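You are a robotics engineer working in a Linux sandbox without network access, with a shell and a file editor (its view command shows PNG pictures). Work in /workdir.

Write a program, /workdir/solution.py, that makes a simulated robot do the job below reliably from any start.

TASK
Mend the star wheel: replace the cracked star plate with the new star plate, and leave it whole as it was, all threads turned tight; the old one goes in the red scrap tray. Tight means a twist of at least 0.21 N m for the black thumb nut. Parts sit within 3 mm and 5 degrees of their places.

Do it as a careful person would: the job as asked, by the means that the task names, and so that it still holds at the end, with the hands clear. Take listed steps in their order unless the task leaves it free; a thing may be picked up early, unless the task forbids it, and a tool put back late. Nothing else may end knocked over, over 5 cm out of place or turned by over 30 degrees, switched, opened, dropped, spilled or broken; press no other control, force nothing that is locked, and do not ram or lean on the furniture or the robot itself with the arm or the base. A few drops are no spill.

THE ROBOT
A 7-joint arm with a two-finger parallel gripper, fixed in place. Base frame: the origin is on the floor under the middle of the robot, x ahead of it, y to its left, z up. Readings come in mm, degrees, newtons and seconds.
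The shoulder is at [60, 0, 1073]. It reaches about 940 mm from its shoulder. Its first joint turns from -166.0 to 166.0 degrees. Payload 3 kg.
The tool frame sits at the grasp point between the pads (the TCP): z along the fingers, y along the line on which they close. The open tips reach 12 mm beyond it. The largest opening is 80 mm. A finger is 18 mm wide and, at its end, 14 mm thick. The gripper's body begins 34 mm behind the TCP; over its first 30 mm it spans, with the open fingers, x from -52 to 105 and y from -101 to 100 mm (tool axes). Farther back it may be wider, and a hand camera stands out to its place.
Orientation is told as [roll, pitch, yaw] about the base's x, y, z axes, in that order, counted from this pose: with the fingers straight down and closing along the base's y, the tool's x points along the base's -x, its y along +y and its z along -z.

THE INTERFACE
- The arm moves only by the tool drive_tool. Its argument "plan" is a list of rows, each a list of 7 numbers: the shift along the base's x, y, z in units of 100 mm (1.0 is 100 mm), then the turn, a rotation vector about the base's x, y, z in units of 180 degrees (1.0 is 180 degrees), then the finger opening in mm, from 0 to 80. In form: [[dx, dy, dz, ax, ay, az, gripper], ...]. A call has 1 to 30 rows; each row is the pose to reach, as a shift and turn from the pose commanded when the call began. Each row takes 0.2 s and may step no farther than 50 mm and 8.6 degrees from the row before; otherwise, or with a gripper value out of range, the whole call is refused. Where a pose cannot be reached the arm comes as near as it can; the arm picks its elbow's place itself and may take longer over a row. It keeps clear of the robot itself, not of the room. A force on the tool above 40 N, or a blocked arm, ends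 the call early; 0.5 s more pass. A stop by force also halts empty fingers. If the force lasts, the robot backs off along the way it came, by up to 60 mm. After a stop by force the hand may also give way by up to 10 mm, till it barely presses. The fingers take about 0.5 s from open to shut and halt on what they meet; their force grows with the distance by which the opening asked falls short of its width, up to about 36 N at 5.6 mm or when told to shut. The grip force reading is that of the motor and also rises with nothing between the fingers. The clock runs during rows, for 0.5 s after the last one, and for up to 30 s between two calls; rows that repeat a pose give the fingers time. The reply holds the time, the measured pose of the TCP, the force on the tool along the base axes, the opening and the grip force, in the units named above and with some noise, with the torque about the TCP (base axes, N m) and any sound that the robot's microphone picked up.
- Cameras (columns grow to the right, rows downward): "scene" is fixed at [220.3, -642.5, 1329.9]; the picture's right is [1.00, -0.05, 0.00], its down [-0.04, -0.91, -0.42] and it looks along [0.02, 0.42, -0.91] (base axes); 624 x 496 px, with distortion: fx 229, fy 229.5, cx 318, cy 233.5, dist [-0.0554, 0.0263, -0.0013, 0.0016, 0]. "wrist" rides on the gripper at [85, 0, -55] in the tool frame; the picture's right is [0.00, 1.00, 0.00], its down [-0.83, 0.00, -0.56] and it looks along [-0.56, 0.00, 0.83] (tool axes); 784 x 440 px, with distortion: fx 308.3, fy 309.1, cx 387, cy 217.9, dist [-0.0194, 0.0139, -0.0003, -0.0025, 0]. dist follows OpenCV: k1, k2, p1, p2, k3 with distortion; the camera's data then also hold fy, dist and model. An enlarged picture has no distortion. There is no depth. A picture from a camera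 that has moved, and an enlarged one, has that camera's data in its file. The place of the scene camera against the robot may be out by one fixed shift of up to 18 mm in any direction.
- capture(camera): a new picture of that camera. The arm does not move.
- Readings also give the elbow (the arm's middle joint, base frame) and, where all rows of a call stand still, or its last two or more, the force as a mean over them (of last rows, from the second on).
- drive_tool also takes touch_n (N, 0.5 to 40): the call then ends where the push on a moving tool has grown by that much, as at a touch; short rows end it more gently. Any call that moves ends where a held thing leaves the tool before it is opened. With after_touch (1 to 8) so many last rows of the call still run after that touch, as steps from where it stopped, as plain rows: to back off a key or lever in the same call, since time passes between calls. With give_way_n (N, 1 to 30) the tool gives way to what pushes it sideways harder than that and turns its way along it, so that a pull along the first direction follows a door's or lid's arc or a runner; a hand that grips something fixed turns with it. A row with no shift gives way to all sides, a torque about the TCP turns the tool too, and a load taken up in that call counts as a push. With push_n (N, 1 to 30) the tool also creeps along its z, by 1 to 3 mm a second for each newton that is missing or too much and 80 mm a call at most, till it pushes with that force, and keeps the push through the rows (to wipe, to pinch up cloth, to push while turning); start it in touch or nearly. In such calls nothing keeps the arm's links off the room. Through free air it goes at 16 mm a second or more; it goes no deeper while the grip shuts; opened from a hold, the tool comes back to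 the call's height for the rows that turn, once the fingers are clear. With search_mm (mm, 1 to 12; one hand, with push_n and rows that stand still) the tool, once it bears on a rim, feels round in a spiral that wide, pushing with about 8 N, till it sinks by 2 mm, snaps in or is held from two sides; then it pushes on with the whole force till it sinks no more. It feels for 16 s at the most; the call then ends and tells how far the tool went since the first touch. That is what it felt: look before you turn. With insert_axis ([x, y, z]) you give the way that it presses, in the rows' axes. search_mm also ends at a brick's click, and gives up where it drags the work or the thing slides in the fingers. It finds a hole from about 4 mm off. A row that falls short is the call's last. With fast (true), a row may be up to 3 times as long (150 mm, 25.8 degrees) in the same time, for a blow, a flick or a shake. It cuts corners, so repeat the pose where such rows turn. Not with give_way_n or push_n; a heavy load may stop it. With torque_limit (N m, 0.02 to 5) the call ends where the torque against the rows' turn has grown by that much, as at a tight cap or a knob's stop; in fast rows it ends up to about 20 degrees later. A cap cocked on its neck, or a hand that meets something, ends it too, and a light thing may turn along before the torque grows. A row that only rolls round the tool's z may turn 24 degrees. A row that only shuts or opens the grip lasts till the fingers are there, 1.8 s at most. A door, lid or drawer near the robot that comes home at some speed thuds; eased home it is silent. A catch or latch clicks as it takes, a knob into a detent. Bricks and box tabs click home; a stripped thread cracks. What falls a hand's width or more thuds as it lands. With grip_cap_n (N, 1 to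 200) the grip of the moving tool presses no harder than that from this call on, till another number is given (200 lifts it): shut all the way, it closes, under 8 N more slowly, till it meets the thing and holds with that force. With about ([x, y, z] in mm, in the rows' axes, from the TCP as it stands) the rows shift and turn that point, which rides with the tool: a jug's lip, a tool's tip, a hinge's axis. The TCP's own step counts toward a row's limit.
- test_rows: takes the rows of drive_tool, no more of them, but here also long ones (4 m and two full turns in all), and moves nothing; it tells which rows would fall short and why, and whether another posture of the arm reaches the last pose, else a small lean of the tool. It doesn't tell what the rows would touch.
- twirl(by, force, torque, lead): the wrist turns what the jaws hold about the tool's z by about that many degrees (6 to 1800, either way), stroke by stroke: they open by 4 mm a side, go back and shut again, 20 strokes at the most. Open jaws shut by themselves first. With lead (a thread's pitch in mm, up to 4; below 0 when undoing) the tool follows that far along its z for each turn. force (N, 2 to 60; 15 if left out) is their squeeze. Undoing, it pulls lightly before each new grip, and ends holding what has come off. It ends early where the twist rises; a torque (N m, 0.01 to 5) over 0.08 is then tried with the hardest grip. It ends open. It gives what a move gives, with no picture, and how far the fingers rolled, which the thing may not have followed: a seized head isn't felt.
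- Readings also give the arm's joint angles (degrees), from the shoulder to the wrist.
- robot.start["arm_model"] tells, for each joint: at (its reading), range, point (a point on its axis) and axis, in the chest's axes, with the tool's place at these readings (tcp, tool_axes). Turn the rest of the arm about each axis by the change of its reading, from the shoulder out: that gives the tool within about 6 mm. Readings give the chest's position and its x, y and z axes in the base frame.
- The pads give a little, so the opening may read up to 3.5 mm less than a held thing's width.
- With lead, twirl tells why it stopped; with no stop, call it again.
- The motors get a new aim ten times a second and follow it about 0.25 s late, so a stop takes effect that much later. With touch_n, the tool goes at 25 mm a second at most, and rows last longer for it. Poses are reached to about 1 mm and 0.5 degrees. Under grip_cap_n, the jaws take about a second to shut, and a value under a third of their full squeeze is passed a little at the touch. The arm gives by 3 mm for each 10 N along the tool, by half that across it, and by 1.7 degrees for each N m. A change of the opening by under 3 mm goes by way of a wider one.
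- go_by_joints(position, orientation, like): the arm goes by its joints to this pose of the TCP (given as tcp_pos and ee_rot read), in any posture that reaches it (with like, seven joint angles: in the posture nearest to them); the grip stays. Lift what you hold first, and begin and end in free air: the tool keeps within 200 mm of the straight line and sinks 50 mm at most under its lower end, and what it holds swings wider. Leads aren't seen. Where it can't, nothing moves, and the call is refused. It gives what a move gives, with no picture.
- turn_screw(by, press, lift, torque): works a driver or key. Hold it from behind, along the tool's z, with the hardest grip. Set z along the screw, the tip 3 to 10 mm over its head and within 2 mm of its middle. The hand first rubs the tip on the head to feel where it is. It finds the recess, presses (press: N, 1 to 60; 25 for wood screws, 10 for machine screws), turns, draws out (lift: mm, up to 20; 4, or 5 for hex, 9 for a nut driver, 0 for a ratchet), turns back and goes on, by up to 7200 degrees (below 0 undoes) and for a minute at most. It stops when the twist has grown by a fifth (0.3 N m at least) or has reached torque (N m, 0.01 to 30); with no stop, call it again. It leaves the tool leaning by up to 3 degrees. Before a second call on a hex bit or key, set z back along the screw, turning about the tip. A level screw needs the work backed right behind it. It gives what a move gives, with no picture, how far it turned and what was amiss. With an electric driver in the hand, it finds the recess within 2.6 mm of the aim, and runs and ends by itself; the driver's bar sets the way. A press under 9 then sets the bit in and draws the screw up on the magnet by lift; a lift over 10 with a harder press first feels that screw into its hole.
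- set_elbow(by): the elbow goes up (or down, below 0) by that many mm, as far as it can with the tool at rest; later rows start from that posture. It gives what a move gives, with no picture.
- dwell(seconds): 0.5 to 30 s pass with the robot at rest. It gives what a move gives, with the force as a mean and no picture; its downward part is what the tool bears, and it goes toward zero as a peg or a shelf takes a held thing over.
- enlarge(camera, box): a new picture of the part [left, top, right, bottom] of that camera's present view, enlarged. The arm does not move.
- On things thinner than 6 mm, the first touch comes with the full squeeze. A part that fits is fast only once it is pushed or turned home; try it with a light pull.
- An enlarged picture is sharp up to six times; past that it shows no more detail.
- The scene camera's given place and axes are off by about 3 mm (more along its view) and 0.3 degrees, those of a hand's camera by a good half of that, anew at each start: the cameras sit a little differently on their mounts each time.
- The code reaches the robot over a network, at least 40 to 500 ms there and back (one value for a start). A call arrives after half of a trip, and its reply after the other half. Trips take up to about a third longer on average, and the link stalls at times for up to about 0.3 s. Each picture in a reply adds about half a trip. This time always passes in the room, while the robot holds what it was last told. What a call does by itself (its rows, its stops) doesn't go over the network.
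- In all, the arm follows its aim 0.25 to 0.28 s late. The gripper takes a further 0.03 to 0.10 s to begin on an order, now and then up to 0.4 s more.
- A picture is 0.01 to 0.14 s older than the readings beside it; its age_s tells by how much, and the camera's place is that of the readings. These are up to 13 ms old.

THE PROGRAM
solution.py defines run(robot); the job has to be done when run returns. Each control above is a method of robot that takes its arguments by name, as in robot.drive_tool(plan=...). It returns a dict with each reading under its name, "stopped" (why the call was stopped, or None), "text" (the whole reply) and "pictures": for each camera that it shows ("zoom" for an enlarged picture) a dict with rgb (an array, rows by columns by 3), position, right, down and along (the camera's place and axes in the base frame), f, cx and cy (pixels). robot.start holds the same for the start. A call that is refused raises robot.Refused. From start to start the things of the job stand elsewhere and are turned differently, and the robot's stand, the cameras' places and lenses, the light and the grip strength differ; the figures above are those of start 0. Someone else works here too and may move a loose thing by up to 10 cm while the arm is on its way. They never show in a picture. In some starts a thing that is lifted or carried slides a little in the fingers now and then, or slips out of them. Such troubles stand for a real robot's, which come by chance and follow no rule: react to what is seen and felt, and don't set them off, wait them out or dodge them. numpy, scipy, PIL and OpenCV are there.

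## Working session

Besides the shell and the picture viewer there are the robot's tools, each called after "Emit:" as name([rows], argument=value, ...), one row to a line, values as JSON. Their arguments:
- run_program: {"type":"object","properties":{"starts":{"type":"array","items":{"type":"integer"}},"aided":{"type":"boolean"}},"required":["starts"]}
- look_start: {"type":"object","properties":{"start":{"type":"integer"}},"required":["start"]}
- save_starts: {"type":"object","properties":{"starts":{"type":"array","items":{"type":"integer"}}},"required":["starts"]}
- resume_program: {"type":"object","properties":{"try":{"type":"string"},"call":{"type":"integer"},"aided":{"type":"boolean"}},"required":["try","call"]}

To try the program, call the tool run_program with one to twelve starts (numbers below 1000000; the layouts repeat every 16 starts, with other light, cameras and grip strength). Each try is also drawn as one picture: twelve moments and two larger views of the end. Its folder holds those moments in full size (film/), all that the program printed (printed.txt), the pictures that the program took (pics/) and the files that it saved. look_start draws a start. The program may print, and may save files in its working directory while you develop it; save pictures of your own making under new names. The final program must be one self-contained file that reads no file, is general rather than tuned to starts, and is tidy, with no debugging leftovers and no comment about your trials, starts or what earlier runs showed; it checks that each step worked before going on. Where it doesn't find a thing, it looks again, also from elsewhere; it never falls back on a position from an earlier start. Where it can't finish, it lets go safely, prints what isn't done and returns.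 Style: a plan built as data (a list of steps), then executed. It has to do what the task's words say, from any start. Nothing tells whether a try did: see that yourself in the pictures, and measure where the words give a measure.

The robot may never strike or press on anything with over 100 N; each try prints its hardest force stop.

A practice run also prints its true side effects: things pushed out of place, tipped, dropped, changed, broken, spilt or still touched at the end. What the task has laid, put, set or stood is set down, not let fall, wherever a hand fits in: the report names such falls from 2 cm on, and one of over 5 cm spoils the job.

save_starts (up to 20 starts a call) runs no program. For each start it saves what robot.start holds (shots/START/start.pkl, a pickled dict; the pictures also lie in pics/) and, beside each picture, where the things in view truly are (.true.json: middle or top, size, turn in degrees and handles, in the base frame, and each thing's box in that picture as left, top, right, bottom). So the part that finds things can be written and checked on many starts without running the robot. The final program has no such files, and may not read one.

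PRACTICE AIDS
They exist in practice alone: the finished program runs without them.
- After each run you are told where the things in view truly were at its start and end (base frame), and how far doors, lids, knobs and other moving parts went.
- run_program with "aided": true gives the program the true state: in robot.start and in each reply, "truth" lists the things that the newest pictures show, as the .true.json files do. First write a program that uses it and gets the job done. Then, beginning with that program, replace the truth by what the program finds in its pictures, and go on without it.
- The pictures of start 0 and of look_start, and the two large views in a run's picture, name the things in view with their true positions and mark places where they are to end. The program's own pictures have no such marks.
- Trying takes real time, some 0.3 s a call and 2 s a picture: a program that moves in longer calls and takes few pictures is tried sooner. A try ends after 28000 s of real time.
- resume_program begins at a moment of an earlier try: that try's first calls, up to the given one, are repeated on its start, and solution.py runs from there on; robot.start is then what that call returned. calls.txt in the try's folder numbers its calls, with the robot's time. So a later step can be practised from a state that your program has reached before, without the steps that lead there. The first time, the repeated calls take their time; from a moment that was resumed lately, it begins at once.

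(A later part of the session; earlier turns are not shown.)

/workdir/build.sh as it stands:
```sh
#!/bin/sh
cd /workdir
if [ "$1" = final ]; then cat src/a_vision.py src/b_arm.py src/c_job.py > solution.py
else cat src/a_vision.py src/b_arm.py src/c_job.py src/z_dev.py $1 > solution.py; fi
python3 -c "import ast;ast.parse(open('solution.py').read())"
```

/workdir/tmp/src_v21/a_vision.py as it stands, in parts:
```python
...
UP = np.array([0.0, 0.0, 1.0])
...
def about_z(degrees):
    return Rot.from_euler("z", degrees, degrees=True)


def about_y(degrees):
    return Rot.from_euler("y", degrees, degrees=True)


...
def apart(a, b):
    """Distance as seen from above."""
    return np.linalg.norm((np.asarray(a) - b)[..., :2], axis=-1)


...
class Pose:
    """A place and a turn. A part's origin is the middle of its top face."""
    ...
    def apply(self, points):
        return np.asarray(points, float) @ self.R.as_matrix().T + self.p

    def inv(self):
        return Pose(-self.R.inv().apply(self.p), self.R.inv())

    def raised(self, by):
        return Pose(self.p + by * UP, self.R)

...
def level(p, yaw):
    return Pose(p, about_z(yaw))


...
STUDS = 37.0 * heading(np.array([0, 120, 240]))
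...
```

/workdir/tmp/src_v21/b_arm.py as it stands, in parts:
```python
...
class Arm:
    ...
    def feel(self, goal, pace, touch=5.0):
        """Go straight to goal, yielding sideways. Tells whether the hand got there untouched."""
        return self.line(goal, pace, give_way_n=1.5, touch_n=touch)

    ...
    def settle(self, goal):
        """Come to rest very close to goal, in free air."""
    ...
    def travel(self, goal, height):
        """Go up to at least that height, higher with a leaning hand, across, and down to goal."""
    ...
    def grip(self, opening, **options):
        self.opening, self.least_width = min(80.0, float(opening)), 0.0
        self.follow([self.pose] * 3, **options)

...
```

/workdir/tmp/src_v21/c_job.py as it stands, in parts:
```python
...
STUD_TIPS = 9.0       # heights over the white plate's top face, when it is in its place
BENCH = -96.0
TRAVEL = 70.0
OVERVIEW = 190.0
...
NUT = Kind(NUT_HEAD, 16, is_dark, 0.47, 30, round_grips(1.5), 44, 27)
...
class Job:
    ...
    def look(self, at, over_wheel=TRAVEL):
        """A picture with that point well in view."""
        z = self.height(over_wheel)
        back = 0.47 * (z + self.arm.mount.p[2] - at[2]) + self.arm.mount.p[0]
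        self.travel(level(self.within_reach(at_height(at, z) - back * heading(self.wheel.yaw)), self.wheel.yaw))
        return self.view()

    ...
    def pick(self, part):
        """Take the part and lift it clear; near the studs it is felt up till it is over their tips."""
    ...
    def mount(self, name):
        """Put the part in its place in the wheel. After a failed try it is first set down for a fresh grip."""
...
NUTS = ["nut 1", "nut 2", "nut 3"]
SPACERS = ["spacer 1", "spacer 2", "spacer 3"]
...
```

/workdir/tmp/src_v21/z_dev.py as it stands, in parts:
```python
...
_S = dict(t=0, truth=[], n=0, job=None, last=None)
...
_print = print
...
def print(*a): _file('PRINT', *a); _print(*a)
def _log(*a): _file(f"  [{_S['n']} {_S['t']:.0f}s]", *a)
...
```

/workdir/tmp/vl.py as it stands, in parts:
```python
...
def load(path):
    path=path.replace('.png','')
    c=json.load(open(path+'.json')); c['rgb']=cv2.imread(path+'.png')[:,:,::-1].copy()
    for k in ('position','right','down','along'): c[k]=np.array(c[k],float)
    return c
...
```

Emit:
run_program(starts=[14,13,1,0], aided=true)

```text
start 14: the program ran to its end; ended at 224 s after 132 calls; force stops 0; side effects: none; picture: runs/022_start14/film.png
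truly, at the start (base frame, mm): new star plate middle [810.0, 320.0, 763.0], turned -78.0 degrees; spacer middle [832.0, 50.0, 806.0], turned -90.0 degrees; spacer middle [776.0, 18.0, 806.0], turned -90.0 degrees; white star plate middle [795.0, 50.0, 831.0], turned -90.0 degrees; black thumb nut middle [832.0, 50.0, 844.0], turned -90.0 degrees; black thumb nut middle [776.0, 82.0, 844.0], turned -90.0 degrees; black thumb nut middle [776.0, 18.0, 844.0], turned -90.0 degrees; cracked star plate middle [795.0, 50.0, 781.0], turned -90.0 degrees; red scrap tray top [790.0, -220.0, 744.0], turned -90.0 degrees
truly, at the end (base frame, mm): new star plate middle [810.0, 320.0, 763.0], turned -78.0 degrees; spacer middle [832.0, 50.0, 806.0], turned -90.0 degrees; white star plate middle [795.0, 50.0, 831.0], turned -90.0 degrees; black thumb nut middle [832.0, 50.0, 844.0], turned -90.0 degrees; black thumb nut middle [776.0, 82.0, 844.0], turned -90.0 degrees; black thumb nut middle [776.0, 18.0, 844.0], turned -90.0 degrees; cracked star plate middle [795.0, 50.0, 781.0], turned -90.0 degrees; red scrap tray top [790.0, -220.0, 744.0], turned -90.0 degrees
probe -90 70: row 1 steps farther than a row can; nothing moved
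probe 180 0: row 1 steps farther than a row can; nothing moved
probe 180 0: row 1 steps farther than a row can; nothing moved
probe 180 0: row 1 steps farther than a row can; nothing moved
probe 180 0: the hand did not get to its place
probe 180 0: the hand did not get to its place
probe 180 0: the hand did not get to its place
Not done: probe 180 0; probe 180 60; probe 135 0; probe 135 70

start 13: the program ran to its end; ended at 277 s after 144 calls; force stops 0; side effects: none; picture: runs/022_start13/film.png
truly, at the start (base frame, mm): new star plate middle [240.0, 622.0, 763.0], turned -33.0 degrees; spacer middle [447.0, 447.0, 806.0], turned -45.0 degrees; white star plate middle [421.0, 421.0, 831.0], turned -45.0 degrees; black thumb nut middle [447.0, 447.0, 844.0], turned -45.0 degrees; black thumb nut middle [385.0, 430.0, 844.0], turned -45.0 degrees; black thumb nut middle [430.0, 385.0, 844.0], turned -45.0 degrees; cracked star plate middle [421.0, 421.0, 781.0], turned -45.0 degrees; red scrap tray top [608.0, 226.0, 744.0], turned -45.0 degrees; scrap tray middle [608.0, 226.0, 754.0], turned -45.0 degrees
truly, at the end (base frame, mm): new star plate middle [240.0, 622.0, 763.0], turned -33.0 degrees; spacer middle [447.0, 447.0, 806.0], turned -45.0 degrees; spacer middle [385.0, 430.0, 806.0], turned -45.0 degrees; spacer middle [430.0, 385.0, 806.0], turned -45.0 degrees; white star plate middle [421.0, 421.0, 831.0], turned -45.0 degrees; black thumb nut middle [447.0, 447.0, 844.0], turned -45.0 degrees; black thumb nut middle [385.0, 430.0, 844.0], turned -45.0 degrees; black thumb nut middle [430.0, 385.0, 844.0], turned -45.0 degrees; cracked star plate middle [421.0, 421.0, 781.0], turned -45.0 degrees; red scrap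 tray top [608.0, 226.0, 744.0], turned -45.0 degrees; scrap tray middle [608.0, 226.0, 754.0], turned -45.0 degrees
probe 180 60: row 1 steps farther than a row can; nothing moved
probe 180 60: row 1 steps farther than a row can; nothing moved
probe 180 60: row 1 steps farther than a row can; nothing moved
probe 180 60: row 1 steps farther than a row can; nothing moved
probe 180 60: row 1 steps farther than a row can; nothing moved
probe 180 60: row 1 steps farther than a row can; nothing moved
Not done: probe 180 60; probe 135 0; probe 135 70

start 1: the program ran to its end; ended at 242 s after 132 calls; force stops 0; side effects: none; picture: runs/022_start1/film.png
truly, at the start (base frame, mm): new star plate middle [382.0, 764.0, 763.0], turned -33.0 degrees; spacer middle [572.0, 527.0, 806.0], turned -45.0 degrees; white star plate middle [562.0, 562.0, 831.0], turned -45.0 degrees; black thumb nut middle [588.0, 588.0, 844.0], turned -45.0 degrees; black thumb nut middle [526.0, 572.0, 844.0], turned -45.0 degrees; black thumb nut middle [572.0, 527.0, 844.0], turned -45.0 degrees; cracked star plate middle [562.0, 562.0, 781.0], turned -45.0 degrees; red scrap tray top [749.0, 368.0, 744.0], turned -45.0 degrees
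truly, at the end (base frame, mm): new star plate middle [382.0, 764.0, 763.0], turned -33.0 degrees; spacer middle [588.0, 588.0, 806.0], turned -45.0 degrees; white star plate middle [562.0, 562.0, 831.0], turned -45.0 degrees; black thumb nut middle [588.0, 588.0, 844.0], turned -45.0 degrees; black thumb nut middle [526.0, 572.0, 844.0], turned -45.0 degrees; black thumb nut middle [572.0, 527.0, 844.0], turned -45.0 degrees; cracked star plate middle [562.0, 562.0, 781.0], turned -45.0 degrees; red scrap tray top [749.0, 368.0, 744.0], turned -45.0 degrees
probe -90 70: row 1 steps farther than a row can; nothing moved
probe 180 0: row 1 steps farther than a row can; nothing moved
probe 180 0: row 1 steps farther than a row can; nothing moved
probe 180 0: row 1 steps farther than a row can; nothing moved
probe 180 0: the hand did not get to its place
probe 180 0: the hand did not get to its place
probe 180 0: the hand did not get to its place
Not done: probe 180 0; probe 180 60; probe 135 0; probe 135 70

start 0: the program ran to its end; ended at 257 s after 149 calls; force stops 0; side effects: none; picture: runs/022_start0/film.png
truly, at the start (base frame, mm): new star plate middle [693.0, -382.0, 763.0], turned -123.0 degrees; spacer middle [456.0, -572.0, 806.0], turned -135.0 degrees; white star plate middle [491.0, -562.0, 831.0], turned -135.0 degrees; black thumb nut middle [518.0, -588.0, 844.0], turned -135.0 degrees; black thumb nut middle [501.0, -526.0, 844.0], turned -135.0 degrees; black thumb nut middle [456.0, -572.0, 844.0], turned -135.0 degrees; cracked star plate middle [491.0, -562.0, 781.0], turned -135.0 degrees; red scrap tray top [297.0, -750.0, 744.0], turned -135.0 degrees
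truly, at the end (base frame, mm): new star plate middle [693.0, -382.0, 763.0], turned -123.0 degrees; spacer middle [518.0, -588.0, 806.0], turned -135.0 degrees; white star plate middle [491.0, -562.0, 831.0], turned -135.0 degrees; black thumb nut middle [518.0, -588.0, 844.0], turned -135.0 degrees; black thumb nut middle [501.0, -526.0, 844.0], turned -135.0 degrees; black thumb nut middle [456.0, -572.0, 844.0], turned -135.0 degrees; cracked star plate middle [491.0, -562.0, 781.0], turned -135.0 degrees; red scrap tray top [297.0, -750.0, 744.0], turned -135.0 degrees
probe 180 0: row 1 steps farther than a row can; nothing moved
probe 135 0: row 1 steps farther than a row can; nothing moved
probe 135 0: row 1 steps farther than a row can; nothing moved
probe 135 0: row 1 steps farther than a row can; nothing moved
probe 135 0: row 1 steps farther than a row can; nothing moved
probe 135 0: row 1 steps farther than a row can; nothing moved
probe 135 0: row 1 steps farther than a row can; nothing moved
Not done: probe 135 0; probe 135 70
```

```bash
cd /workdir && for s in 14 13 1 0; do echo = $s; grep -h PROBE runs/022_start$s/log.txt | cut -c1-230; done; grep -A12 "probe -90 70" runs/022_start14/log.txt | cut -c1-330 | head -30; cat start0/pics/000_wrist.json; python3 -c "
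import pickle,glob
s=pickle.load(open(sorted(glob.glob('shots/*/start.pkl'))[0],'rb')); print(s['arm_model'])"
```

```text
= 14
  [29 44s] PROBE 90 -15 touch at 14.2 tilt 14.8 stopped in row 20: the force on the tool T [ 0.    0.05 -0.02] q [-17.8, 36.0, 20.0, 125.4, 8.9, 20.9, -99.4]
  [35 56s] PROBE 90 -25 touch at 15.0 tilt 24.9 stopped in row 20: the force on the tool T [-0.02  0.02 -0.01] q [-23.3, 37.6, 24.2, 123.7, 25.2, 24.8, -116.7]
  [41 68s] PROBE 90 -35 touch at 15.4 tilt 34.8 stopped in row 20: the force on the tool T [-0.03 -0.02  0.  ] q [-26.8, 39.4, 25.6, 121.4, 38.1, 31.3, -130.0]
  [47 80s] PROBE 90 -45 touch at 32.4 tilt 44.7 stopped in row 14: the force on the tool T [0.01 0.01 0.03] q [-28.9, 39.2, 24.9, 119.2, 46.4, 41.5, -137.8]
  [53 95s] PROBE 90 45 touch at 15.1 tilt 45.0 stopped in row 20: the force on the tool T [ 0.02 -0.02 -0.01] q [-2.1, 43.5, 20.0, 110.3, -65.2, 67.1, -26.5]
  [59 108s] PROBE 90 60 touch at 22.4 tilt 59.6 stopped in row 18: the force on the tool T [0.   0.02 0.  ] q [3.6, 48.4, 19.1, 104.5, -68.7, 82.5, -23.8]
  [65 121s] PROBE 90 70 touch at 33.8 tilt 70.0 stopped in row 14: the force on the tool T [ 0.01 -0.03  0.04] q [7.3, 51.7, 18.5, 100.8, -71.2, 92.9, -22.8]
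  [71 134s] PROBE 90 80 touch at 43.6 tilt 80.0 stopped in row 11: the force on the tool T [0.   0.   0.01] q [10.7, 55.6, 17.4, 96.8, -73.5, 102.7, -22.6]
  [79 146s] PROBE -90 70 unreachable the hand did not get to its place [-190.9    0.2  262.2] r[-18.6  74.6  23.9] [18.3, 65.9, -10.0, 24.7, -34.5, 160.4, -45.4]
  [84 160s] PROBE -90 0 touch at 12.4 tilt 0.1 stopped in row 20: the force on the tool T [-0.03  0.03 -0.04] q [9.6, 34.1, -3.6, 125.0, 6.0, 20.9, 91.0]
  [92 184s] PROBE -135 70 touch at 33.6 tilt 70.0 stopped in row 15: the force on the tool T [0.   0.01 0.01] q [-79.6, 98.9, 56.7, 110.6, -150.9, -8.8, -143.5]
  [97 192s] PROBE 180 0 unreachable the hand did not get to its place [-190.4    0.   236.1] r[  48.3    9.3 -151.3] [-32.7, 9.3, 33.2, 107.8, -164.8, -32.4, -33.6]
  [102 197s] PROBE 180 0 unreachable the hand did not get to its place [-197.6   -1.   236.1] r[  47.9    8.7 -150.9] [-32.0, 7.8, 31.8, 109.3, -163.4, -32.4, -35.4]
  [107 203s] PROBE 180 0 unreachable the hand did not get to its place [-203.2   -3.1  236.7] r[  47.3    8.3 -150.5] [-38.1, 7.5, 38.2, 110.0, -164.8, -32.6, -34.9]
  [112 208s] PROBE 180 0 unreachable the hand did not get to its place [-208.8   -3.5  236.1] r[  46.9    8.3 -149.8] [-42.7, 6.9, 42.5, 111.1, -164.3, -32.7, -36.4]
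  [118 214s] PROBE 180 0 unreachable the hand did not get to its place [-214.1   -5.2  234.5] r[  46.4    7.9 -147.9] [-50.6, 7.0, 50.4, 112.2, -164.8, -32.5, -38.3]
  [124 220s] PROBE 180 0 unreachable the hand did not get to its place [-219.5   -5.7  232.3] r[  45.4    8.1 -146.6] [-55.4, 7.2, 55.1, 113.0, -164.8, -32.8, -40.1]
= 13
  [29 44s] PROBE 90 -15 touch at 15.3 tilt 14.9 stopped in row 20: the force on the tool T [0.05 0.   0.01] q [48.0, 20.0, 7.3, 152.3, 66.2, 13.4, -145.3]
  [35 57s] PROBE 90 -25 touch at 15.8 tilt 24.8 stopped in row 20: the force on the tool T [0.02 0.   0.  ] q [51.4, 19.9, -1.1, 150.6, 75.3, 25.9, -157.8]
  [41 70s] PROBE 90 -35 touch at 16.2 tilt 34.9 stopped in row 19: the force on the tool T [0.   0.02 0.  ] q [49.3, 21.3, -5.2, 148.9, 76.7, 38.0, -164.0]
  [47 82s] PROBE 90 -45 touch at 34.0 tilt 45.2 stopped in row 14: the force on the tool T [-0.05 -0.01 -0.02] q [49.2, 20.8, -11.1, 148.4, 75.0, 51.1, -166.3]
  [53 97s] PROBE 90 45 touch at 15.7 tilt 45.2 stopped in row 20: the force on the tool T [-0.09  0.04  0.01] q [26.8, 32.5, 37.0, 142.0, -73.8, 66.2, -6.9]
  [59 111s] PROBE 90 60 touch at 23.3 tilt 59.6 stopped in row 18: the force on the tool T [0.01 0.   0.  ] q [29.0, 41.4, 41.1, 135.8, -74.2, 87.2, -3.2]
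  [65 124s] PROBE 90 70 touch at 34.3 tilt 69.8 stopped in row 13: the force on the tool T [ 0.   -0.02 -0.02] q [30.4, 47.6, 43.3, 131.5, -74.6, 101.6, -0.6]
  [71 138s] PROBE 90 80 touch at 44.4 tilt 80.0 stopped in row 11: the force on the tool T [0.03 0.07 0.03] q [33.0, 53.6, 43.5, 127.2, -74.7, 114.5, 1.8]
  [78 156s] PROBE -90 70 touch at 34.4 tilt 69.9 stopped in row 14: the force on the tool T [-0.04 -0.02  0.01] q [-4.4, 36.3, 27.7, 141.5, 56.6, 58.8, 14.3]
  [85 174s] PROBE -90 0 touch at 13.5 tilt 0.0 stopped in row 2: the force on the tool  T [-0.02 -0.02  0.  ] q [-73.2, -29.8, 140.6, 151.0, 75.0, 19.0, 42.3]
  [91 189s] PROBE -135 70 touch at 34.1 tilt 69.5 stopped in row 14: the force on the tool T [-0.02 -0.02 -0.05] q [52.3, 28.6, -20.4, 159.5, 123.9, 81.0, 0.0]
  [100 214s] PROBE 180 0 touch at 34.1 tilt 0.4 stopped in row 14: the force on the tool T [-0.01  0.   -0.01] q [58.5, 15.5, -3.9, 159.9, 10.4, 4.5, -180.3]
= 1
  [29 48s] PROBE 90 -15 touch at 15.1 tilt 14.7 stopped in row 20: the force on the tool T [0.02 0.   0.03] q [16.8, 40.6, 28.0, 121.4, -8.1, 23.3, -88.6]
  [35 61s] PROBE 90 -25 touch at 15.9 tilt 25.1 stopped in row 20: the force on the tool T [-0.01 -0.02  0.01] q [9.4, 43.7, 34.0, 120.7, 4.8, 25.0, -103.1]
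  [41 74s] PROBE 90 -35 touch at 16.4 tilt 35.0 stopped in row 20: the force on the tool T [0.01 0.   0.01] q [3.9, 47.1, 38.0, 118.8, 15.3, 29.3, -115.4]
  [47 86s] PROBE 90 -45 touch at 33.7 tilt 44.9 stopped in row 14: the force on the tool T [-0.01 -0.03 -0.01] q [-1.1, 48.6, 41.2, 117.1, 23.6, 36.6, -124.0]
  [53 102s] PROBE 90 45 touch at 15.8 tilt 45.1 stopped in row 20: the force on the tool T [ 0.   -0.04  0.03] q [33.8, 47.8, 29.3, 107.1, -71.9, 72.6, -26.8]
  [59 116s] PROBE 90 60 touch at 23.8 tilt 60.0 stopped in row 17: the force on the tool T [ 0.03 -0.01  0.02] q [39.8, 52.6, 28.6, 101.5, -76.1, 88.4, -24.3]
  [65 130s] PROBE 90 70 touch at 34.7 tilt 70.1 stopped in row 14: the force on the tool T [ 0.03  0.01 -0.02] q [44.7, 55.4, 26.5, 97.9, -78.0, 97.9, -23.5]
  [71 143s] PROBE 90 80 touch at 44.2 tilt 79.9 stopped in row 12: the force on the tool T [0.   0.   0.03] q [48.1, 59.0, 25.4, 94.1, -80.8, 107.3, -23.6]
  [79 156s] PROBE -90 70 unreachable the hand did not get to its place [-190.3   -0.8  261.5] r[-23.2  74.3  29.3] [58.9, 67.5, 13.2, 23.4, -61.1, 159.2, -50.8]
  [84 171s] PROBE -90 0 touch at 13.2 tilt 0.1 stopped in row 20: the force on the tool T [0.01 0.03 0.07] q [41.9, 35.9, 6.4, 121.4, -9.8, 23.3, 101.0]
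  [92 196s] PROBE -135 70 touch at 34.3 tilt 69.9 stopped in row 13: the force on the tool T [ 0.01  0.   -0.05] q [-30.9, 96.9, 55.8, 106.7, -143.9, -11.9, -147.7]
  [97 206s] PROBE 180 0 unreachable the hand did not get to its place [-191.3    0.2  236.2] r[  49.3    9.9 -150.3] [12.0, 12.5, 32.8, 104.4, -164.8, -32.8, -36.1]
  [102 212s] PROBE 180 0 unreachable the hand did not get to its place [-198.3   -1.1  237.2] r[  49.2    9.  -150. ] [11.1, 11.0, 33.2, 106.1, -163.9, -32.5, -37.4]
  [107 218s] PROBE 180 0 unreachable the hand did not get to its place [-205.6   -2.5  238.9] r[  48.7    8.7 -149.5] [6.2, 10.2, 38.1, 107.3, -164.6, -32.6, -37.5]
  [112 225s] PROBE 180 0 unreachable the hand did not get to its place [-210.7   -4.1  238.8] r[  48.3    8.3 -149. ] [5.3, 9.4, 38.5, 108.3, -163.7, -32.8, -39.0]
  [118 231s] PROBE 180 0 unreachable the hand did not get to its place [-216.6   -5.2  237.4] r[  47.7    7.9 -147.6] [-1.0, 9.3, 45.0, 109.3, -164.8, -32.7, -40.1]
  [124 238s] PROBE 180 0 unreachable the hand did not get to its place [-221.7   -6.   235.8] r[  46.8    7.8 -145.9] [-5.1, 9.4, 48.9, 110.1, -164.8, -32.9, -42.2]
= 0
  [29 43s] PROBE 90 -15 touch at 14.7 tilt 14.6 stopped in row 20: the force on the tool T [-0.01  0.    0.01] q [-81.2, 34.5, 21.9, 128.1, 4.4, 23.8, -111.3]
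  [35 54s] PROBE 90 -25 touch at 15.6 tilt 25.2 stopped in row 20: the force on the tool T [ 0.01  0.01 -0.02] q [-85.3, 36.4, 24.4, 125.0, 19.0, 30.9, -126.0]
  [41 66s] PROBE 90 -35 touch at 15.8 tilt 34.9 stopped in row 20: the force on the tool T [-0.01  0.01 -0.01] q [-86.9, 38.6, 23.7, 121.1, 28.1, 40.0, -135.3]
  [47 78s] PROBE 90 -45 touch at 32.4 tilt 44.4 stopped in row 15: the force on the tool T [ 0.01  0.01 -0.05] q [-87.8, 39.0, 22.1, 117.6, 35.1, 50.6, -141.5]
  [53 92s] PROBE 90 45 touch at 15.7 tilt 45.1 stopped in row 20: the force on the tool T [-0.03 -0.03  0.  ] q [-68.3, 38.8, 24.2, 121.9, -80.7, 61.1, -26.2]
  [59 105s] PROBE 90 60 touch at 22.7 tilt 59.6 stopped in row 18: the force on the tool T [0.   0.01 0.03] q [-63.4, 43.0, 25.1, 119.0, -84.8, 77.4, -21.3]
  [65 118s] PROBE 90 70 touch at 34.2 tilt 70.0 stopped in row 14: the force on the tool T [ 0.02  0.   -0.01] q [-60.3, 46.1, 25.4, 116.6, -86.7, 89.0, -19.2]
  [71 130s] PROBE 90 80 touch at 44.2 tilt 79.9 stopped in row 11: the force on the tool T [ 0.   -0.03 -0.02] q [-57.1, 49.7, 24.8, 113.9, -88.5, 99.5, -17.9]
  [78 147s] PROBE -90 70 touch at 33.9 tilt 69.7 stopped in row 14: the force on the tool T [-0.04  0.03  0.01] q [-68.7, 48.2, -5.4, 104.2, 59.2, 86.8, 22.6]
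  [84 162s] PROBE -90 0 touch at 13.1 tilt 0.2 stopped in row 20: the force on the tool T [ 0.01  0.01 -0.03] q [-54.0, 31.6, -0.9, 130.4, 0.9, 17.8, 79.1]
  [90 177s] PROBE -135 70 touch at 33.9 tilt 69.7 stopped in row 14: the force on the tool T [0.01 0.   0.02] q [-60.3, 37.1, -11.4, 130.0, 106.3, 71.9, 15.8]
  [101 198s] PROBE 180 0 unreachable the hand did not get to its place [-193.8   -5.9  102.4] r[   1.5    0.6 -178. ] [-159.3, -99.0, 77.3, 126.4, 90.9, 105.3, 118.6]
  [109 221s] PROBE 180 60 touch at 26.8 tilt 59.8  T [ 0.03 -0.01 -0.01] q [-49.6, 30.2, -7.6, 138.6, 164.0, 49.6, 8.3]
  [114 229s] PROBE 135 0 unreachable the hand did not get to its place [-191.5   -1.3  208.9] r[-41.7   7.2 152.6] [-49.8, 6.4, -0.3, 112.7, 164.8, -32.3, 28.2]
  [119 235s] PROBE 135 0 unreachable the hand did not get to its place [-192.9   -0.6  207.4] r[-42.1   4.9 160. ] [-88.4, 7.8, 39.0, 112.9, 163.4, -32.8, 20.8]
  [124 240s] PROBE 135 0 unreachable the hand did not get to its place [-196.2   -0.1  210.8] r[-42.3   4.5 161.1] [-94.8, 7.5, 45.2, 113.3, 164.0, -32.9, 18.8]
  [129 244s] PROBE 135 0 unreachable the hand did not get to its place [-197.7   -0.4  212. ] r[-42.6   4.2 162.1] [-99.8, 7.7, 50.1, 113.6, 164.1, -33.0, 17.5]
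  [134 249s] PROBE 135 0 unreachable the hand did not get to its place [-201.5    0.4  217.6] r[-43.9   3.7 162.8] [-110.7, 7.2, 61.0, 114.5, 164.3, -32.7, 16.2]
  [139 254s] PROBE 135 0 unreachable the hand did not get to its place [-204.7    1.1  223.2] r[-45.1   3.5 163.3] [-121.2, 6.9, 71.4, 115.3, 164.5, -32.4, 15.2]
== probe -90 70
PRINT probe -90 70: row 1 steps farther than a row can; nothing moved
  [79 146s] PROBE -90 70 unreachable the hand did not get to its place [-190.9    0.2  262.2] r[-18.6  74.6  23.9] [18.3, 65.9, -10.0, 24.7, -34.5, 160.4, -45.4]
  [81 150s] done; cpu 0.0 new[14, 270, -68] spacer[37, 0, -10] white[0, 0, 0] nut[37, 0, 16] nut[-19, 32, 16] nut[-19, -32, 16] cracked[0, 0, -50] tray[-4, -270, -68]
== probe -90 0
  [84 160s] drive_tool at [-190.     0.1  -83.6] r[  0.2   0.  -89.8] F [-0.6, 0.7, 0.1] T [-0.03, 0.03, -0.04] w 35.9  stopped in row 20: TOUCH 
  [84 160s] PROBE -90 0 touch at 12.4 tilt 0.1 stopped in row 20: the force on the tool T [-0.03  0.03 -0.04] q [9.6, 34.1, -3.6, 125.0, 6.0, 20.9, 91.0]
  [86 161s] done; cpu 0.0 new[14, 270, -68] spacer[37, 0, -10] white[0, 0, 0] nut[37, 0, 16] nut[-19, 32, 16] nut[-19, -32, 16] cracked[0, 0, -50] tray[-4, -270, -68]
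== probe -135 70
  [92 184s] drive_tool at [-190.7    0.1  -62.4] r[  80.1   33.2 -114.3] F [0.4, 0.0, 0.9] T [0.0, 0.01, 0.01] w 36.0  stopped in row 15: TOUCH 
  [92 184s] PROBE -135 70 touch at 33.6 tilt 70.0 stopped in row 15: the force on the tool T [0.   0.01 0.01] q [-79.6, 98.9, 56.7, 110.6, -150.9, -8.8, -143.5]
  [94 185s] done; cpu 0.0 new[14, 270, -68] spacer[37, 0, -10] white[0, 0, 0] nut[37, 0, 16] nut[-19, 32, 16] nut[-19, -32, 16] cracked[0, 0, -50] tray[-4, -270, -68]
== probe 180 0
  [97 192s] PROBE 180 0 unreachable the hand did not get to its place [-190.4    0.   236.1] r[  48.3    9.3 -151.3] [-32.7, 9.3, 33.2, 107.8, -164.8, -32.4, -33.6]
{"position": [58.8, -387.6, 1182.3], "right": [-0.0003, 1.0, 0.0012], "down": [0.8267, -0.0005, 0.5626], "along": [0.5626, 0.0012, -0.8267], "f": 308.3, "cx": 387.0, "cy": 217.9, "fy": 309.1, "dist": [-0.0194, 0.0139, -0.0003, -0.0025, 0], "model": "radial", "age_s": 0.048}{'at': [-76.11, -29.15, -1.36, 139.27, -0.7, 69.87, -77.05], 'range': [[-164.0, 164.0], [-99.0, 99.0], [-164.0, 164.0], [6.0, 174.0], [-164.0, 164.0], [-33.0, 179.0], [-209.0, 119.0]], 'point': [[60.0, 0.0, 0.0], [60.0, 0.0, 0.0], [23.1, 149.4, 276.0], [38.4, 79.0, 316.2], [124.5, -300.3, 261.4], [124.5, -300.3, 261.4], [144.2, -386.0, 154.4]], 'axis': [[0.0, 0.0, 1.0], [0.9708, 0.24, 0.0], [-0.1169, 0.4728, 0.8734], [0.9755, 0.2197, 0.0116], [0.2102, -0.9151, -0.3442], [0.9746, 0.2239, 0.0001], [0.0001, 0.0, -1.0]], 'slides': [False, False, False, False, False, False, False], 'tcp': [144.2, -386.0, 54.4], 'tool_axes': [[-1.0, 0.0002, -0.0001], [0.0002, 1.0, 0.0], [0.0001, 0.0, -1.0]]}
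```

```bash
cd /workdir && ls runs/022_start14/pics | head -8; python3 - <<'EOF'
import json,glob
f=sorted(glob.glob('/workdir/shots/*/pics/*wrist.true.json')+glob.glob('/workdir/shots/*/*wrist.true.json')+glob.glob('/workdir/shots/*/pics/*scene.true.json'))
print(f[:3])
for t in json.load(open(f[0])) if isinstance(json.load(open(f[0])),list) else [json.load(open(f[0]))]: print(str(t)[:900])
EOF
sed -n 1,30p tmp/drops.py; nproc
```

```text
000_scene.json
000_scene.png
000_wrist.json
000_wrist.png
002_scene.json
002_scene.png
004_wrist.json
004_wrist.png
['/workdir/shots/0/pics/000_scene.true.json', '/workdir/shots/0/pics/000_wrist.true.json', '/workdir/shots/1/pics/000_scene.true.json']
{'time_s': 0.0, 'things': [{'name': 'new star plate', 'centre': [693.0, -382.0, 763.0], 'size': [166.0, 172.0, 10.0], 'yaw': -123.0, 'tilt': 0, 'foot_top_z': [758.0, 768.0], 'box': [445, 197, 509, 253]}, {'name': 'spacer', 'centre': [456.0, -572.0, 806.0], 'size': [18.0, 18.0, 40.0], 'yaw': -135.0, 'tilt': 0, 'foot_top_z': [786.0, 826.0]}, {'name': 'white star plate', 'centre': [491.0, -562.0, 831.0], 'size': [168.0, 172.0, 10.0], 'yaw': -135.0, 'tilt': 0, 'foot_top_z': [826.0, 836.0], 'box': [395, 249, 476, 329]}, {'name': 'black thumb nut', 'centre': [518.0, -588.0, 844.0], 'size': [28.0, 28.0, 16.0], 'yaw': -135.0, 'tilt': 0, 'foot_top_z': [836.0, 852.0], 'box': [446, 289, 461, 304]}, {'name': 'black thumb nut', 'centre': [501.0, -526.0, 844.0], 'size': [28.0, 28.0, 16.0], 'yaw': -135.0, 'tilt': 0, 'foot_top_z': [836.0, 852.0], 'box': [431, 262, 445, 275]}, {'name': 'black thumb nut',


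def drop(j, where):
    part = j.parts["new plate"]
    if not _S.get(where):
        _S[where] = 1
        j.pick(part)
        u, v, yaw = map(float, where.split())
        j.carry(j.wheel * level((u, v, 0), yaw), 360)
        j.arm.grip(50)
        j.arm.least_width = 60
        raise Trouble("dropped on purpose")
    if not j.held:
        j.pick(part)
    j.park(part)
PLAN = PLAN[:3] + [(drop, w) for w in ["0 130 0", "-110 60 20", "-10 55 0", "-25 -160 0", "0 200 0", "-100 -70 -20", "-150 100 0"]]
2
```

```bash
cd /workdir && cat > tmp/data1.py <<'EOF'


import random as _rnd, json as _json
def shots(j, tag, p, far=True):
    side = j.wheel.R.apply([0, 1, 0])
    for k, (off, h) in enumerate([(0, TRAVEL), (90, TRAVEL), (-90, TRAVEL)] if far else [(110, OVERVIEW), (-110, OVERVIEW), (0, OVERVIEW)]):
        v = j.look(p + off * side, h)
        with open('shots.txt', 'a') as f:
            _print(_json.dumps(dict(tag=tag, k=k, cam=v.pose.p.tolist(), hand=[*v.hand.p, *v.hand.R.as_rotvec()], mount=[*j.arm.mount.p, *j.arm.mount.R.as_rotvec()],
                   wheel=[*j.wheel.p, j.wheel.yaw], width=j.arm.width, truth=_S['truth'])), file=f)
def fall(j, name):
    rng = _S.setdefault('rng', _rnd.Random(int(abs(j.arm.mount.p[0] * 1e6))))
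    part = j.parts[name]; a = j.arm
    n = int(name[-1])
    j.pick(part)
    if part.kind is NUT:
        u, v = [(-160, -20), (-200, -130), (-130, -230)][n - 1]; lean = rng.choice([0, 0, 35, 55]); h = rng.uniform(-20, 70)
    else:
        u, v = [(-215, 20), (-110, -40), (rng.uniform(-50, 10), rng.uniform(-25, 25))][n - 1]; lean = rng.choice([0, 0, 10]); h = 70 if n > 1 else rng.uniform(-10, 70)
    j.travel(Pose(j.wheel.apply([u, v, h + lean]), about_z(j.wheel.yaw + (90 if lean else 0)) * about_y(lean)))
    a.grip(50); j.held = None; part.pose = None
    j.travel(level(a.pose.p + 20 * UP, j.wheel.yaw))
    shots(j, name + ' over', j.wheel.apply([-110, 0, BENCH]), False)
    key = name.split()[0]
    ts = [t for t in _S['truth'] if key in t['name']]
    old = _S.setdefault('old', [])
    ts = [t for t in ts if all(np.linalg.norm(np.subtract(t['centre'], o)) > 5 for o in old) and all(q.pose is None or q.kind is not part.kind or apart(q.pose.p, t['centre']) > 3 for q in j.parts.values())]
    _log('FALL', name, (round(u), round(v), round(h), lean), [(j.wheel.inv().apply(t['centre']).round().tolist(), t['tilt'], t['yaw']) for t in ts])
    for t in ts[:1]:
        old.append(t['centre']); shots(j, name, np.array(t['centre']))
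def palm(j):
    a = j.arm; a.opening = 36.0
    for x, y in [(0, 60), (12, 60), (18, 60), (24, 60), (30, 60), (36, 60), (-18, 60), (-24, 60), (-30, 60), (-36, 60), (18, 0), (24, 0), (30, 0), (0, 0)]:
        p = j.wheel.apply(STUDS[0] + [x * (1 if x > 0 else -1), -y * (1 if x >= 0 else -1), STUD_TIPS])
        hand = level(p, j.wheel.yaw + (0 if x >= 0 else 180))
        j.travel(hand.raised(20)); a.settle(hand.raised(-22 if (x, y) != (0, 0) else 0))
        a.feel(hand.raised(-46), 1.5, touch=3)
        _log('PALM', x, y, round(p[2] - a.pose.p[2], 1), a.stopped[:20], hand.inv().apply(j.wheel.apply(STUDS[0])).round(1))
        a.feel(hand.raised(20), 5, touch=15)
PLAN = PLAN[:3] + [(fall, n) for n in NUTS] + [(Job.lay_aside, "white plate")] + [(fall, n) for n in SPACERS] + [(palm,)]
TRIES = 2
EOF
./build.sh tmp/data1.py
```

```text
(no output)
```

Emit:
run_program(starts=[14,13,1,0,9,5,6,8], aided=true)

```text
start 14: the program ran to its end; ended at 1043 s after 413 calls; force stops 0; side effects: none; picture: runs/023_start14/film.png
truly, at the start (base frame, mm): new star plate middle [810.0, 320.0, 763.0], turned -78.0 degrees; spacer middle [832.0, 50.0, 806.0], turned -90.0 degrees; spacer middle [776.0, 18.0, 806.0], turned -90.0 degrees; white star plate middle [795.0, 50.0, 831.0], turned -90.0 degrees; black thumb nut middle [832.0, 50.0, 844.0], turned -90.0 degrees; black thumb nut middle [776.0, 82.0, 844.0], turned -90.0 degrees; black thumb nut middle [776.0, 18.0, 844.0], turned -90.0 degrees; cracked star plate middle [795.0, 50.0, 781.0], turned -90.0 degrees; red scrap tray top [790.0, -220.0, 744.0], turned -90.0 degrees
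truly, at the end (base frame, mm): new star plate middle [810.0, 320.0, 763.0], turned -78.0 degrees; spacer middle [583.0, 31.0, 749.0], turned 1.0 degrees; spacer middle [684.0, 10.0, 760.0], turned -91.0 degrees; spacer middle [836.0, 73.0, 795.0], turned -47.0 degrees; white star plate middle [638.0, 199.0, 745.0], turned -90.0 degrees; black thumb nut middle [635.0, 30.0, 748.0], turned -94.0 degrees; black thumb nut middle [593.0, -244.0, 748.0], turned 2.0 degrees; black thumb nut middle [664.0, -416.0, 748.0], turned 2.0 degrees; cracked star plate middle [795.0, 50.0, 781.0], turned -90.0 degrees; red scrap tray top [790.0, -220.0, 744.0], turned -90.0 degrees; leaflet middle [1074.0, 220.0, 873.0], turned -89.0 degrees; scrap tray middle [790.0, -220.0, 754.0], turned -90.0 degrees
palm: the hand did not get to its place
palm: the hand did not get to its place
Not done: palm

start 13: the program ran to its end; ended at 1106 s after 433 calls; force stops 1, the hardest at 40 N; side effects: none; picture: runs/023_start13/film.png
truly, at the start (base frame, mm): new star plate middle [240.0, 622.0, 763.0], turned -33.0 degrees; spacer middle [447.0, 447.0, 806.0], turned -45.0 degrees; white star plate middle [421.0, 421.0, 831.0], turned -45.0 degrees; black thumb nut middle [447.0, 447.0, 844.0], turned -45.0 degrees; black thumb nut middle [385.0, 430.0, 844.0], turned -45.0 degrees; black thumb nut middle [430.0, 385.0, 844.0], turned -45.0 degrees; cracked star plate middle [421.0, 421.0, 781.0], turned -45.0 degrees; red scrap tray top [608.0, 226.0, 744.0], turned -45.0 degrees; scrap tray middle [608.0, 226.0, 754.0], turned -45.0 degrees
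truly, at the end (base frame, mm): new star plate middle [240.0, 622.0, 763.0], turned -33.0 degrees; spacer middle [265.0, 273.0, 749.0], turned 45.0 degrees; spacer middle [469.0, 303.0, 749.0], turned -97.0 degrees; spacer middle [535.0, 343.0, 749.0], turned -122.0 degrees; white star plate middle [211.0, 414.0, 745.0], turned -42.0 degrees; black thumb nut middle [372.0, 236.0, 748.0], turned -66.0 degrees; cracked star plate middle [421.0, 421.0, 781.0], turned -45.0 degrees; scrap tray middle [608.0, 226.0, 754.0], turned -45.0 degrees; leaflet middle [551.0, 773.0, 873.0], turned -24.0 degrees
The wheel is mended.

start 1: the program ran to its end; ended at 970 s after 363 calls; force stops 0; side effects: none; picture: runs/023_start1/film.png
truly, at the start (base frame, mm): new star plate middle [382.0, 764.0, 763.0], turned -33.0 degrees; spacer middle [572.0, 527.0, 806.0], turned -45.0 degrees; white star plate middle [562.0, 562.0, 831.0], turned -45.0 degrees; black thumb nut middle [588.0, 588.0, 844.0], turned -45.0 degrees; black thumb nut middle [526.0, 572.0, 844.0], turned -45.0 degrees; black thumb nut middle [572.0, 527.0, 844.0], turned -45.0 degrees; cracked star plate middle [562.0, 562.0, 781.0], turned -45.0 degrees; red scrap tray top [749.0, 368.0, 744.0], turned -45.0 degrees
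truly, at the end (base frame, mm): new star plate middle [382.0, 764.0, 763.0], turned -33.0 degrees; spacer middle [396.0, 425.0, 760.0], turned -45.0 degrees; spacer middle [513.0, 454.0, 760.0], turned -45.0 degrees; spacer middle [549.0, 527.0, 806.0], turned -45.0 degrees; white star plate middle [350.0, 559.0, 745.0], turned -44.0 degrees; black thumb nut middle [632.0, 433.0, 754.0], turned -157.0 degrees; black thumb nut middle [691.0, 360.0, 752.0], turned -64.0 degrees; cracked star plate middle [562.0, 562.0, 781.0], turned -45.0 degrees; red scrap tray top [750.0, 368.0, 744.0], turned -45.0 degrees; scrap tray middle [750.0, 368.0, 754.0], turned -45.0 degrees; leaflet middle [631.0, 890.0, 873.0], turned -46.0 degrees
palm: the hand did not get to its place
palm: the hand did not get to its place
Not done: palm

start 0: the program ran to its end; ended at 1018 s after 411 calls; force stops 0; side effects: none; picture: runs/023_start0/film.png
truly, at the start (base frame, mm): new star plate middle [693.0, -382.0, 763.0], turned -123.0 degrees; spacer middle [456.0, -572.0, 806.0], turned -135.0 degrees; white star plate middle [491.0, -562.0, 831.0], turned -135.0 degrees; black thumb nut middle [518.0, -588.0, 844.0], turned -135.0 degrees; black thumb nut middle [501.0, -526.0, 844.0], turned -135.0 degrees; black thumb nut middle [456.0, -572.0, 844.0], turned -135.0 degrees; cracked star plate middle [491.0, -562.0, 781.0], turned -135.0 degrees; red scrap tray top [297.0, -750.0, 744.0], turned -135.0 degrees
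truly, at the end (base frame, mm): new star plate middle [693.0, -382.0, 763.0], turned -123.0 degrees; spacer middle [324.0, -423.0, 749.0], turned -50.0 degrees; spacer middle [385.0, -537.0, 749.0], turned 178.0 degrees; spacer middle [476.0, -603.0, 795.0], turned -32.0 degrees; white star plate middle [486.0, -351.0, 745.0], turned -132.0 degrees; black thumb nut middle [363.0, -462.0, 748.0], turned -138.0 degrees; black thumb nut middle [195.0, -551.0, 748.0], turned -71.0 degrees; black thumb nut middle [105.0, -758.0, 748.0], turned -48.0 degrees; cracked star plate middle [492.0, -562.0, 781.0], turned -135.0 degrees; red scrap tray top [297.0, -750.0, 744.0], turned -135.0 degrees; leaflet middle [776.0, -707.0, 873.0], turned -146.0 degrees; scrap tray middle [297.0, -750.0, 754.0], turned -135.0 degrees
The wheel is mended.

start 9: the program ran to its end; ended at 721 s after 172 calls; force stops 1, the hardest at 45 N; side effects: star nut on the floor; picture: runs/023_start9/film.png
truly, at the start (base frame, mm): new star plate middle [523.0, 481.0, 763.0], turned -33.0 degrees; spacer middle [668.0, 289.0, 806.0], turned -45.0 degrees; white star plate middle [704.0, 279.0, 831.0], turned -45.0 degrees; black thumb nut middle [730.0, 306.0, 844.0], turned -45.0 degrees; black thumb nut middle [668.0, 289.0, 844.0], turned -45.0 degrees; black thumb nut middle [713.0, 244.0, 844.0], turned -45.0 degrees; cracked star plate middle [704.0, 279.0, 781.0], turned -45.0 degrees; red scrap tray top [891.0, 85.0, 744.0], turned -45.0 degrees
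truly, at the end (base frame, mm): new star plate middle [523.0, 481.0, 763.0], turned -33.0 degrees; spacer middle [730.0, 306.0, 806.0], turned -45.0 degrees; white star plate middle [704.0, 280.0, 831.0], turned -45.0 degrees; black thumb nut middle [606.0, 153.0, 748.0], turned -47.0 degrees; black thumb nut middle [-869.0, 233.0, 14.0], turned -68.0 degrees; cracked star plate middle [704.0, 279.0, 781.0], turned -45.0 degrees; scrap tray middle [891.0, 85.0, 754.0], turned -45.0 degrees; leaflet middle [833.0, 667.0, 873.0], turned -49.0 degrees
fall nut 3: row 1 steps farther than a row can; nothing moved
fall nut 3: the hand met something
Not done: fall nut 3; lay aside white plate; fall spacer 1; fall spacer 2; fall spacer 3; palm

start 5: the program ran to its end; ended at 955 s after 367 calls; force stops 0; side effects: none; picture: runs/023_start5/film.png
truly, at the start (base frame, mm): new star plate middle [382.0, 764.0, 763.0], turned -33.0 degrees; spacer middle [588.0, 588.0, 806.0], turned -45.0 degrees; spacer middle [572.0, 527.0, 806.0], turned -45.0 degrees; white star plate middle [562.0, 562.0, 831.0], turned -45.0 degrees; black thumb nut middle [588.0, 588.0, 844.0], turned -45.0 degrees; black thumb nut middle [526.0, 572.0, 844.0], turned -45.0 degrees; black thumb nut middle [572.0, 527.0, 844.0], turned -45.0 degrees; cracked star plate middle [562.0, 562.0, 781.0], turned -45.0 degrees; red scrap tray top [749.0, 368.0, 744.0], turned -45.0 degrees; scrap tray middle [749.0, 368.0, 754.0], turned -45.0 degrees
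truly, at the end (base frame, mm): new star plate middle [382.0, 764.0, 763.0], turned -33.0 degrees; spacer middle [375.0, 444.0, 749.0], turned -133.0 degrees; spacer middle [523.0, 412.0, 749.0], turned -134.0 degrees; spacer middle [516.0, 361.0, 749.0], turned -48.0 degrees; white star plate middle [349.0, 559.0, 745.0], turned -45.0 degrees; black thumb nut middle [462.0, 435.0, 748.0], turned -50.0 degrees; black thumb nut middle [513.0, 328.0, 748.0], turned -47.0 degrees; cracked star plate middle [562.0, 562.0, 781.0], turned -45.0 degrees; red scrap tray top [749.0, 368.0, 744.0], turned -45.0 degrees; scrap tray middle [749.0, 368.0, 754.0], turned -45.0 degrees; leaflet middle [575.0, 915.0, 873.0], turned -46.0 degrees
palm: the hand did not get to its place
palm: the hand did not get to its place
Not done: palm

start 6: the program ran to its end; ended at 991 s after 367 calls; force stops 0; side effects: none; picture: runs/023_start6/film.png
truly, at the start (base frame, mm): new star plate middle [382.0, 764.0, 763.0], turned -33.0 degrees; spacer middle [588.0, 588.0, 806.0], turned -45.0 degrees; spacer middle [526.0, 572.0, 806.0], turned -45.0 degrees; white star plate middle [562.0, 562.0, 831.0], turned -45.0 degrees; black thumb nut middle [588.0, 588.0, 844.0], turned -45.0 degrees; black thumb nut middle [526.0, 572.0, 844.0], turned -45.0 degrees; black thumb nut middle [572.0, 526.0, 844.0], turned -45.0 degrees; cracked star plate middle [562.0, 562.0, 781.0], turned -45.0 degrees; red scrap tray top [750.0, 368.0, 744.0], turned -45.0 degrees
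truly, at the end (base frame, mm): new star plate middle [382.0, 764.0, 763.0], turned -33.0 degrees; spacer middle [396.0, 425.0, 760.0], turned -45.0 degrees; spacer middle [576.0, 353.0, 760.0], turned -61.0 degrees; spacer middle [551.0, 521.0, 806.0], turned -45.0 degrees; white star plate middle [354.0, 554.0, 745.0], turned -45.0 degrees; black thumb nut middle [464.0, 435.0, 748.0], turned -50.0 degrees; black thumb nut middle [417.0, 407.0, 748.0], turned 139.0 degrees; black thumb nut middle [782.0, 121.0, 754.0], turned 132.0 degrees; cracked star plate middle [562.0, 562.0, 781.0], turned -45.0 degrees; red scrap tray top [750.0, 368.0, 744.0], turned -45.0 degrees; scrap tray middle [750.0, 368.0, 754.0], turned -45.0 degrees; leaflet middle [681.0, 834.0, 873.0], turned -48.0 degrees
palm: the hand did not get to its place
palm: the hand did not get to its place
Not done: palm

start 8: the program ran to its end; ended at 1045 s after 432 calls; force stops 0; side effects: none; picture: runs/023_start8/film.png
truly, at the start (base frame, mm): new star plate middle [240.0, 622.0, 763.0], turned -33.0 degrees; spacer middle [447.0, 447.0, 806.0], turned -45.0 degrees; white star plate middle [421.0, 421.0, 831.0], turned -45.0 degrees; black thumb nut middle [447.0, 447.0, 844.0], turned -45.0 degrees; black thumb nut middle [385.0, 430.0, 844.0], turned -45.0 degrees; black thumb nut middle [430.0, 385.0, 844.0], turned -45.0 degrees; cracked star plate middle [421.0, 421.0, 781.0], turned -45.0 degrees; red scrap tray top [608.0, 226.0, 744.0], turned -45.0 degrees; scrap tray middle [608.0, 226.0, 754.0], turned -45.0 degrees
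truly, at the end (base frame, mm): new star plate middle [240.0, 622.0, 763.0], turned -33.0 degrees; spacer middle [274.0, 263.0, 749.0], turned 44.0 degrees; spacer middle [430.0, 385.0, 806.0], turned -44.0 degrees; white star plate middle [210.0, 413.0, 745.0], turned -46.0 degrees; black thumb nut middle [598.0, 43.0, 748.0], turned 134.0 degrees; cracked star plate middle [421.0, 421.0, 781.0], turned -45.0 degrees; scrap tray middle [608.0, 226.0, 754.0], turned -45.0 degrees; leaflet middle [482.0, 777.0, 873.0], turned -42.0 degrees
fall spacer 3: it slipped out of the fingers
The wheel is mended.
```

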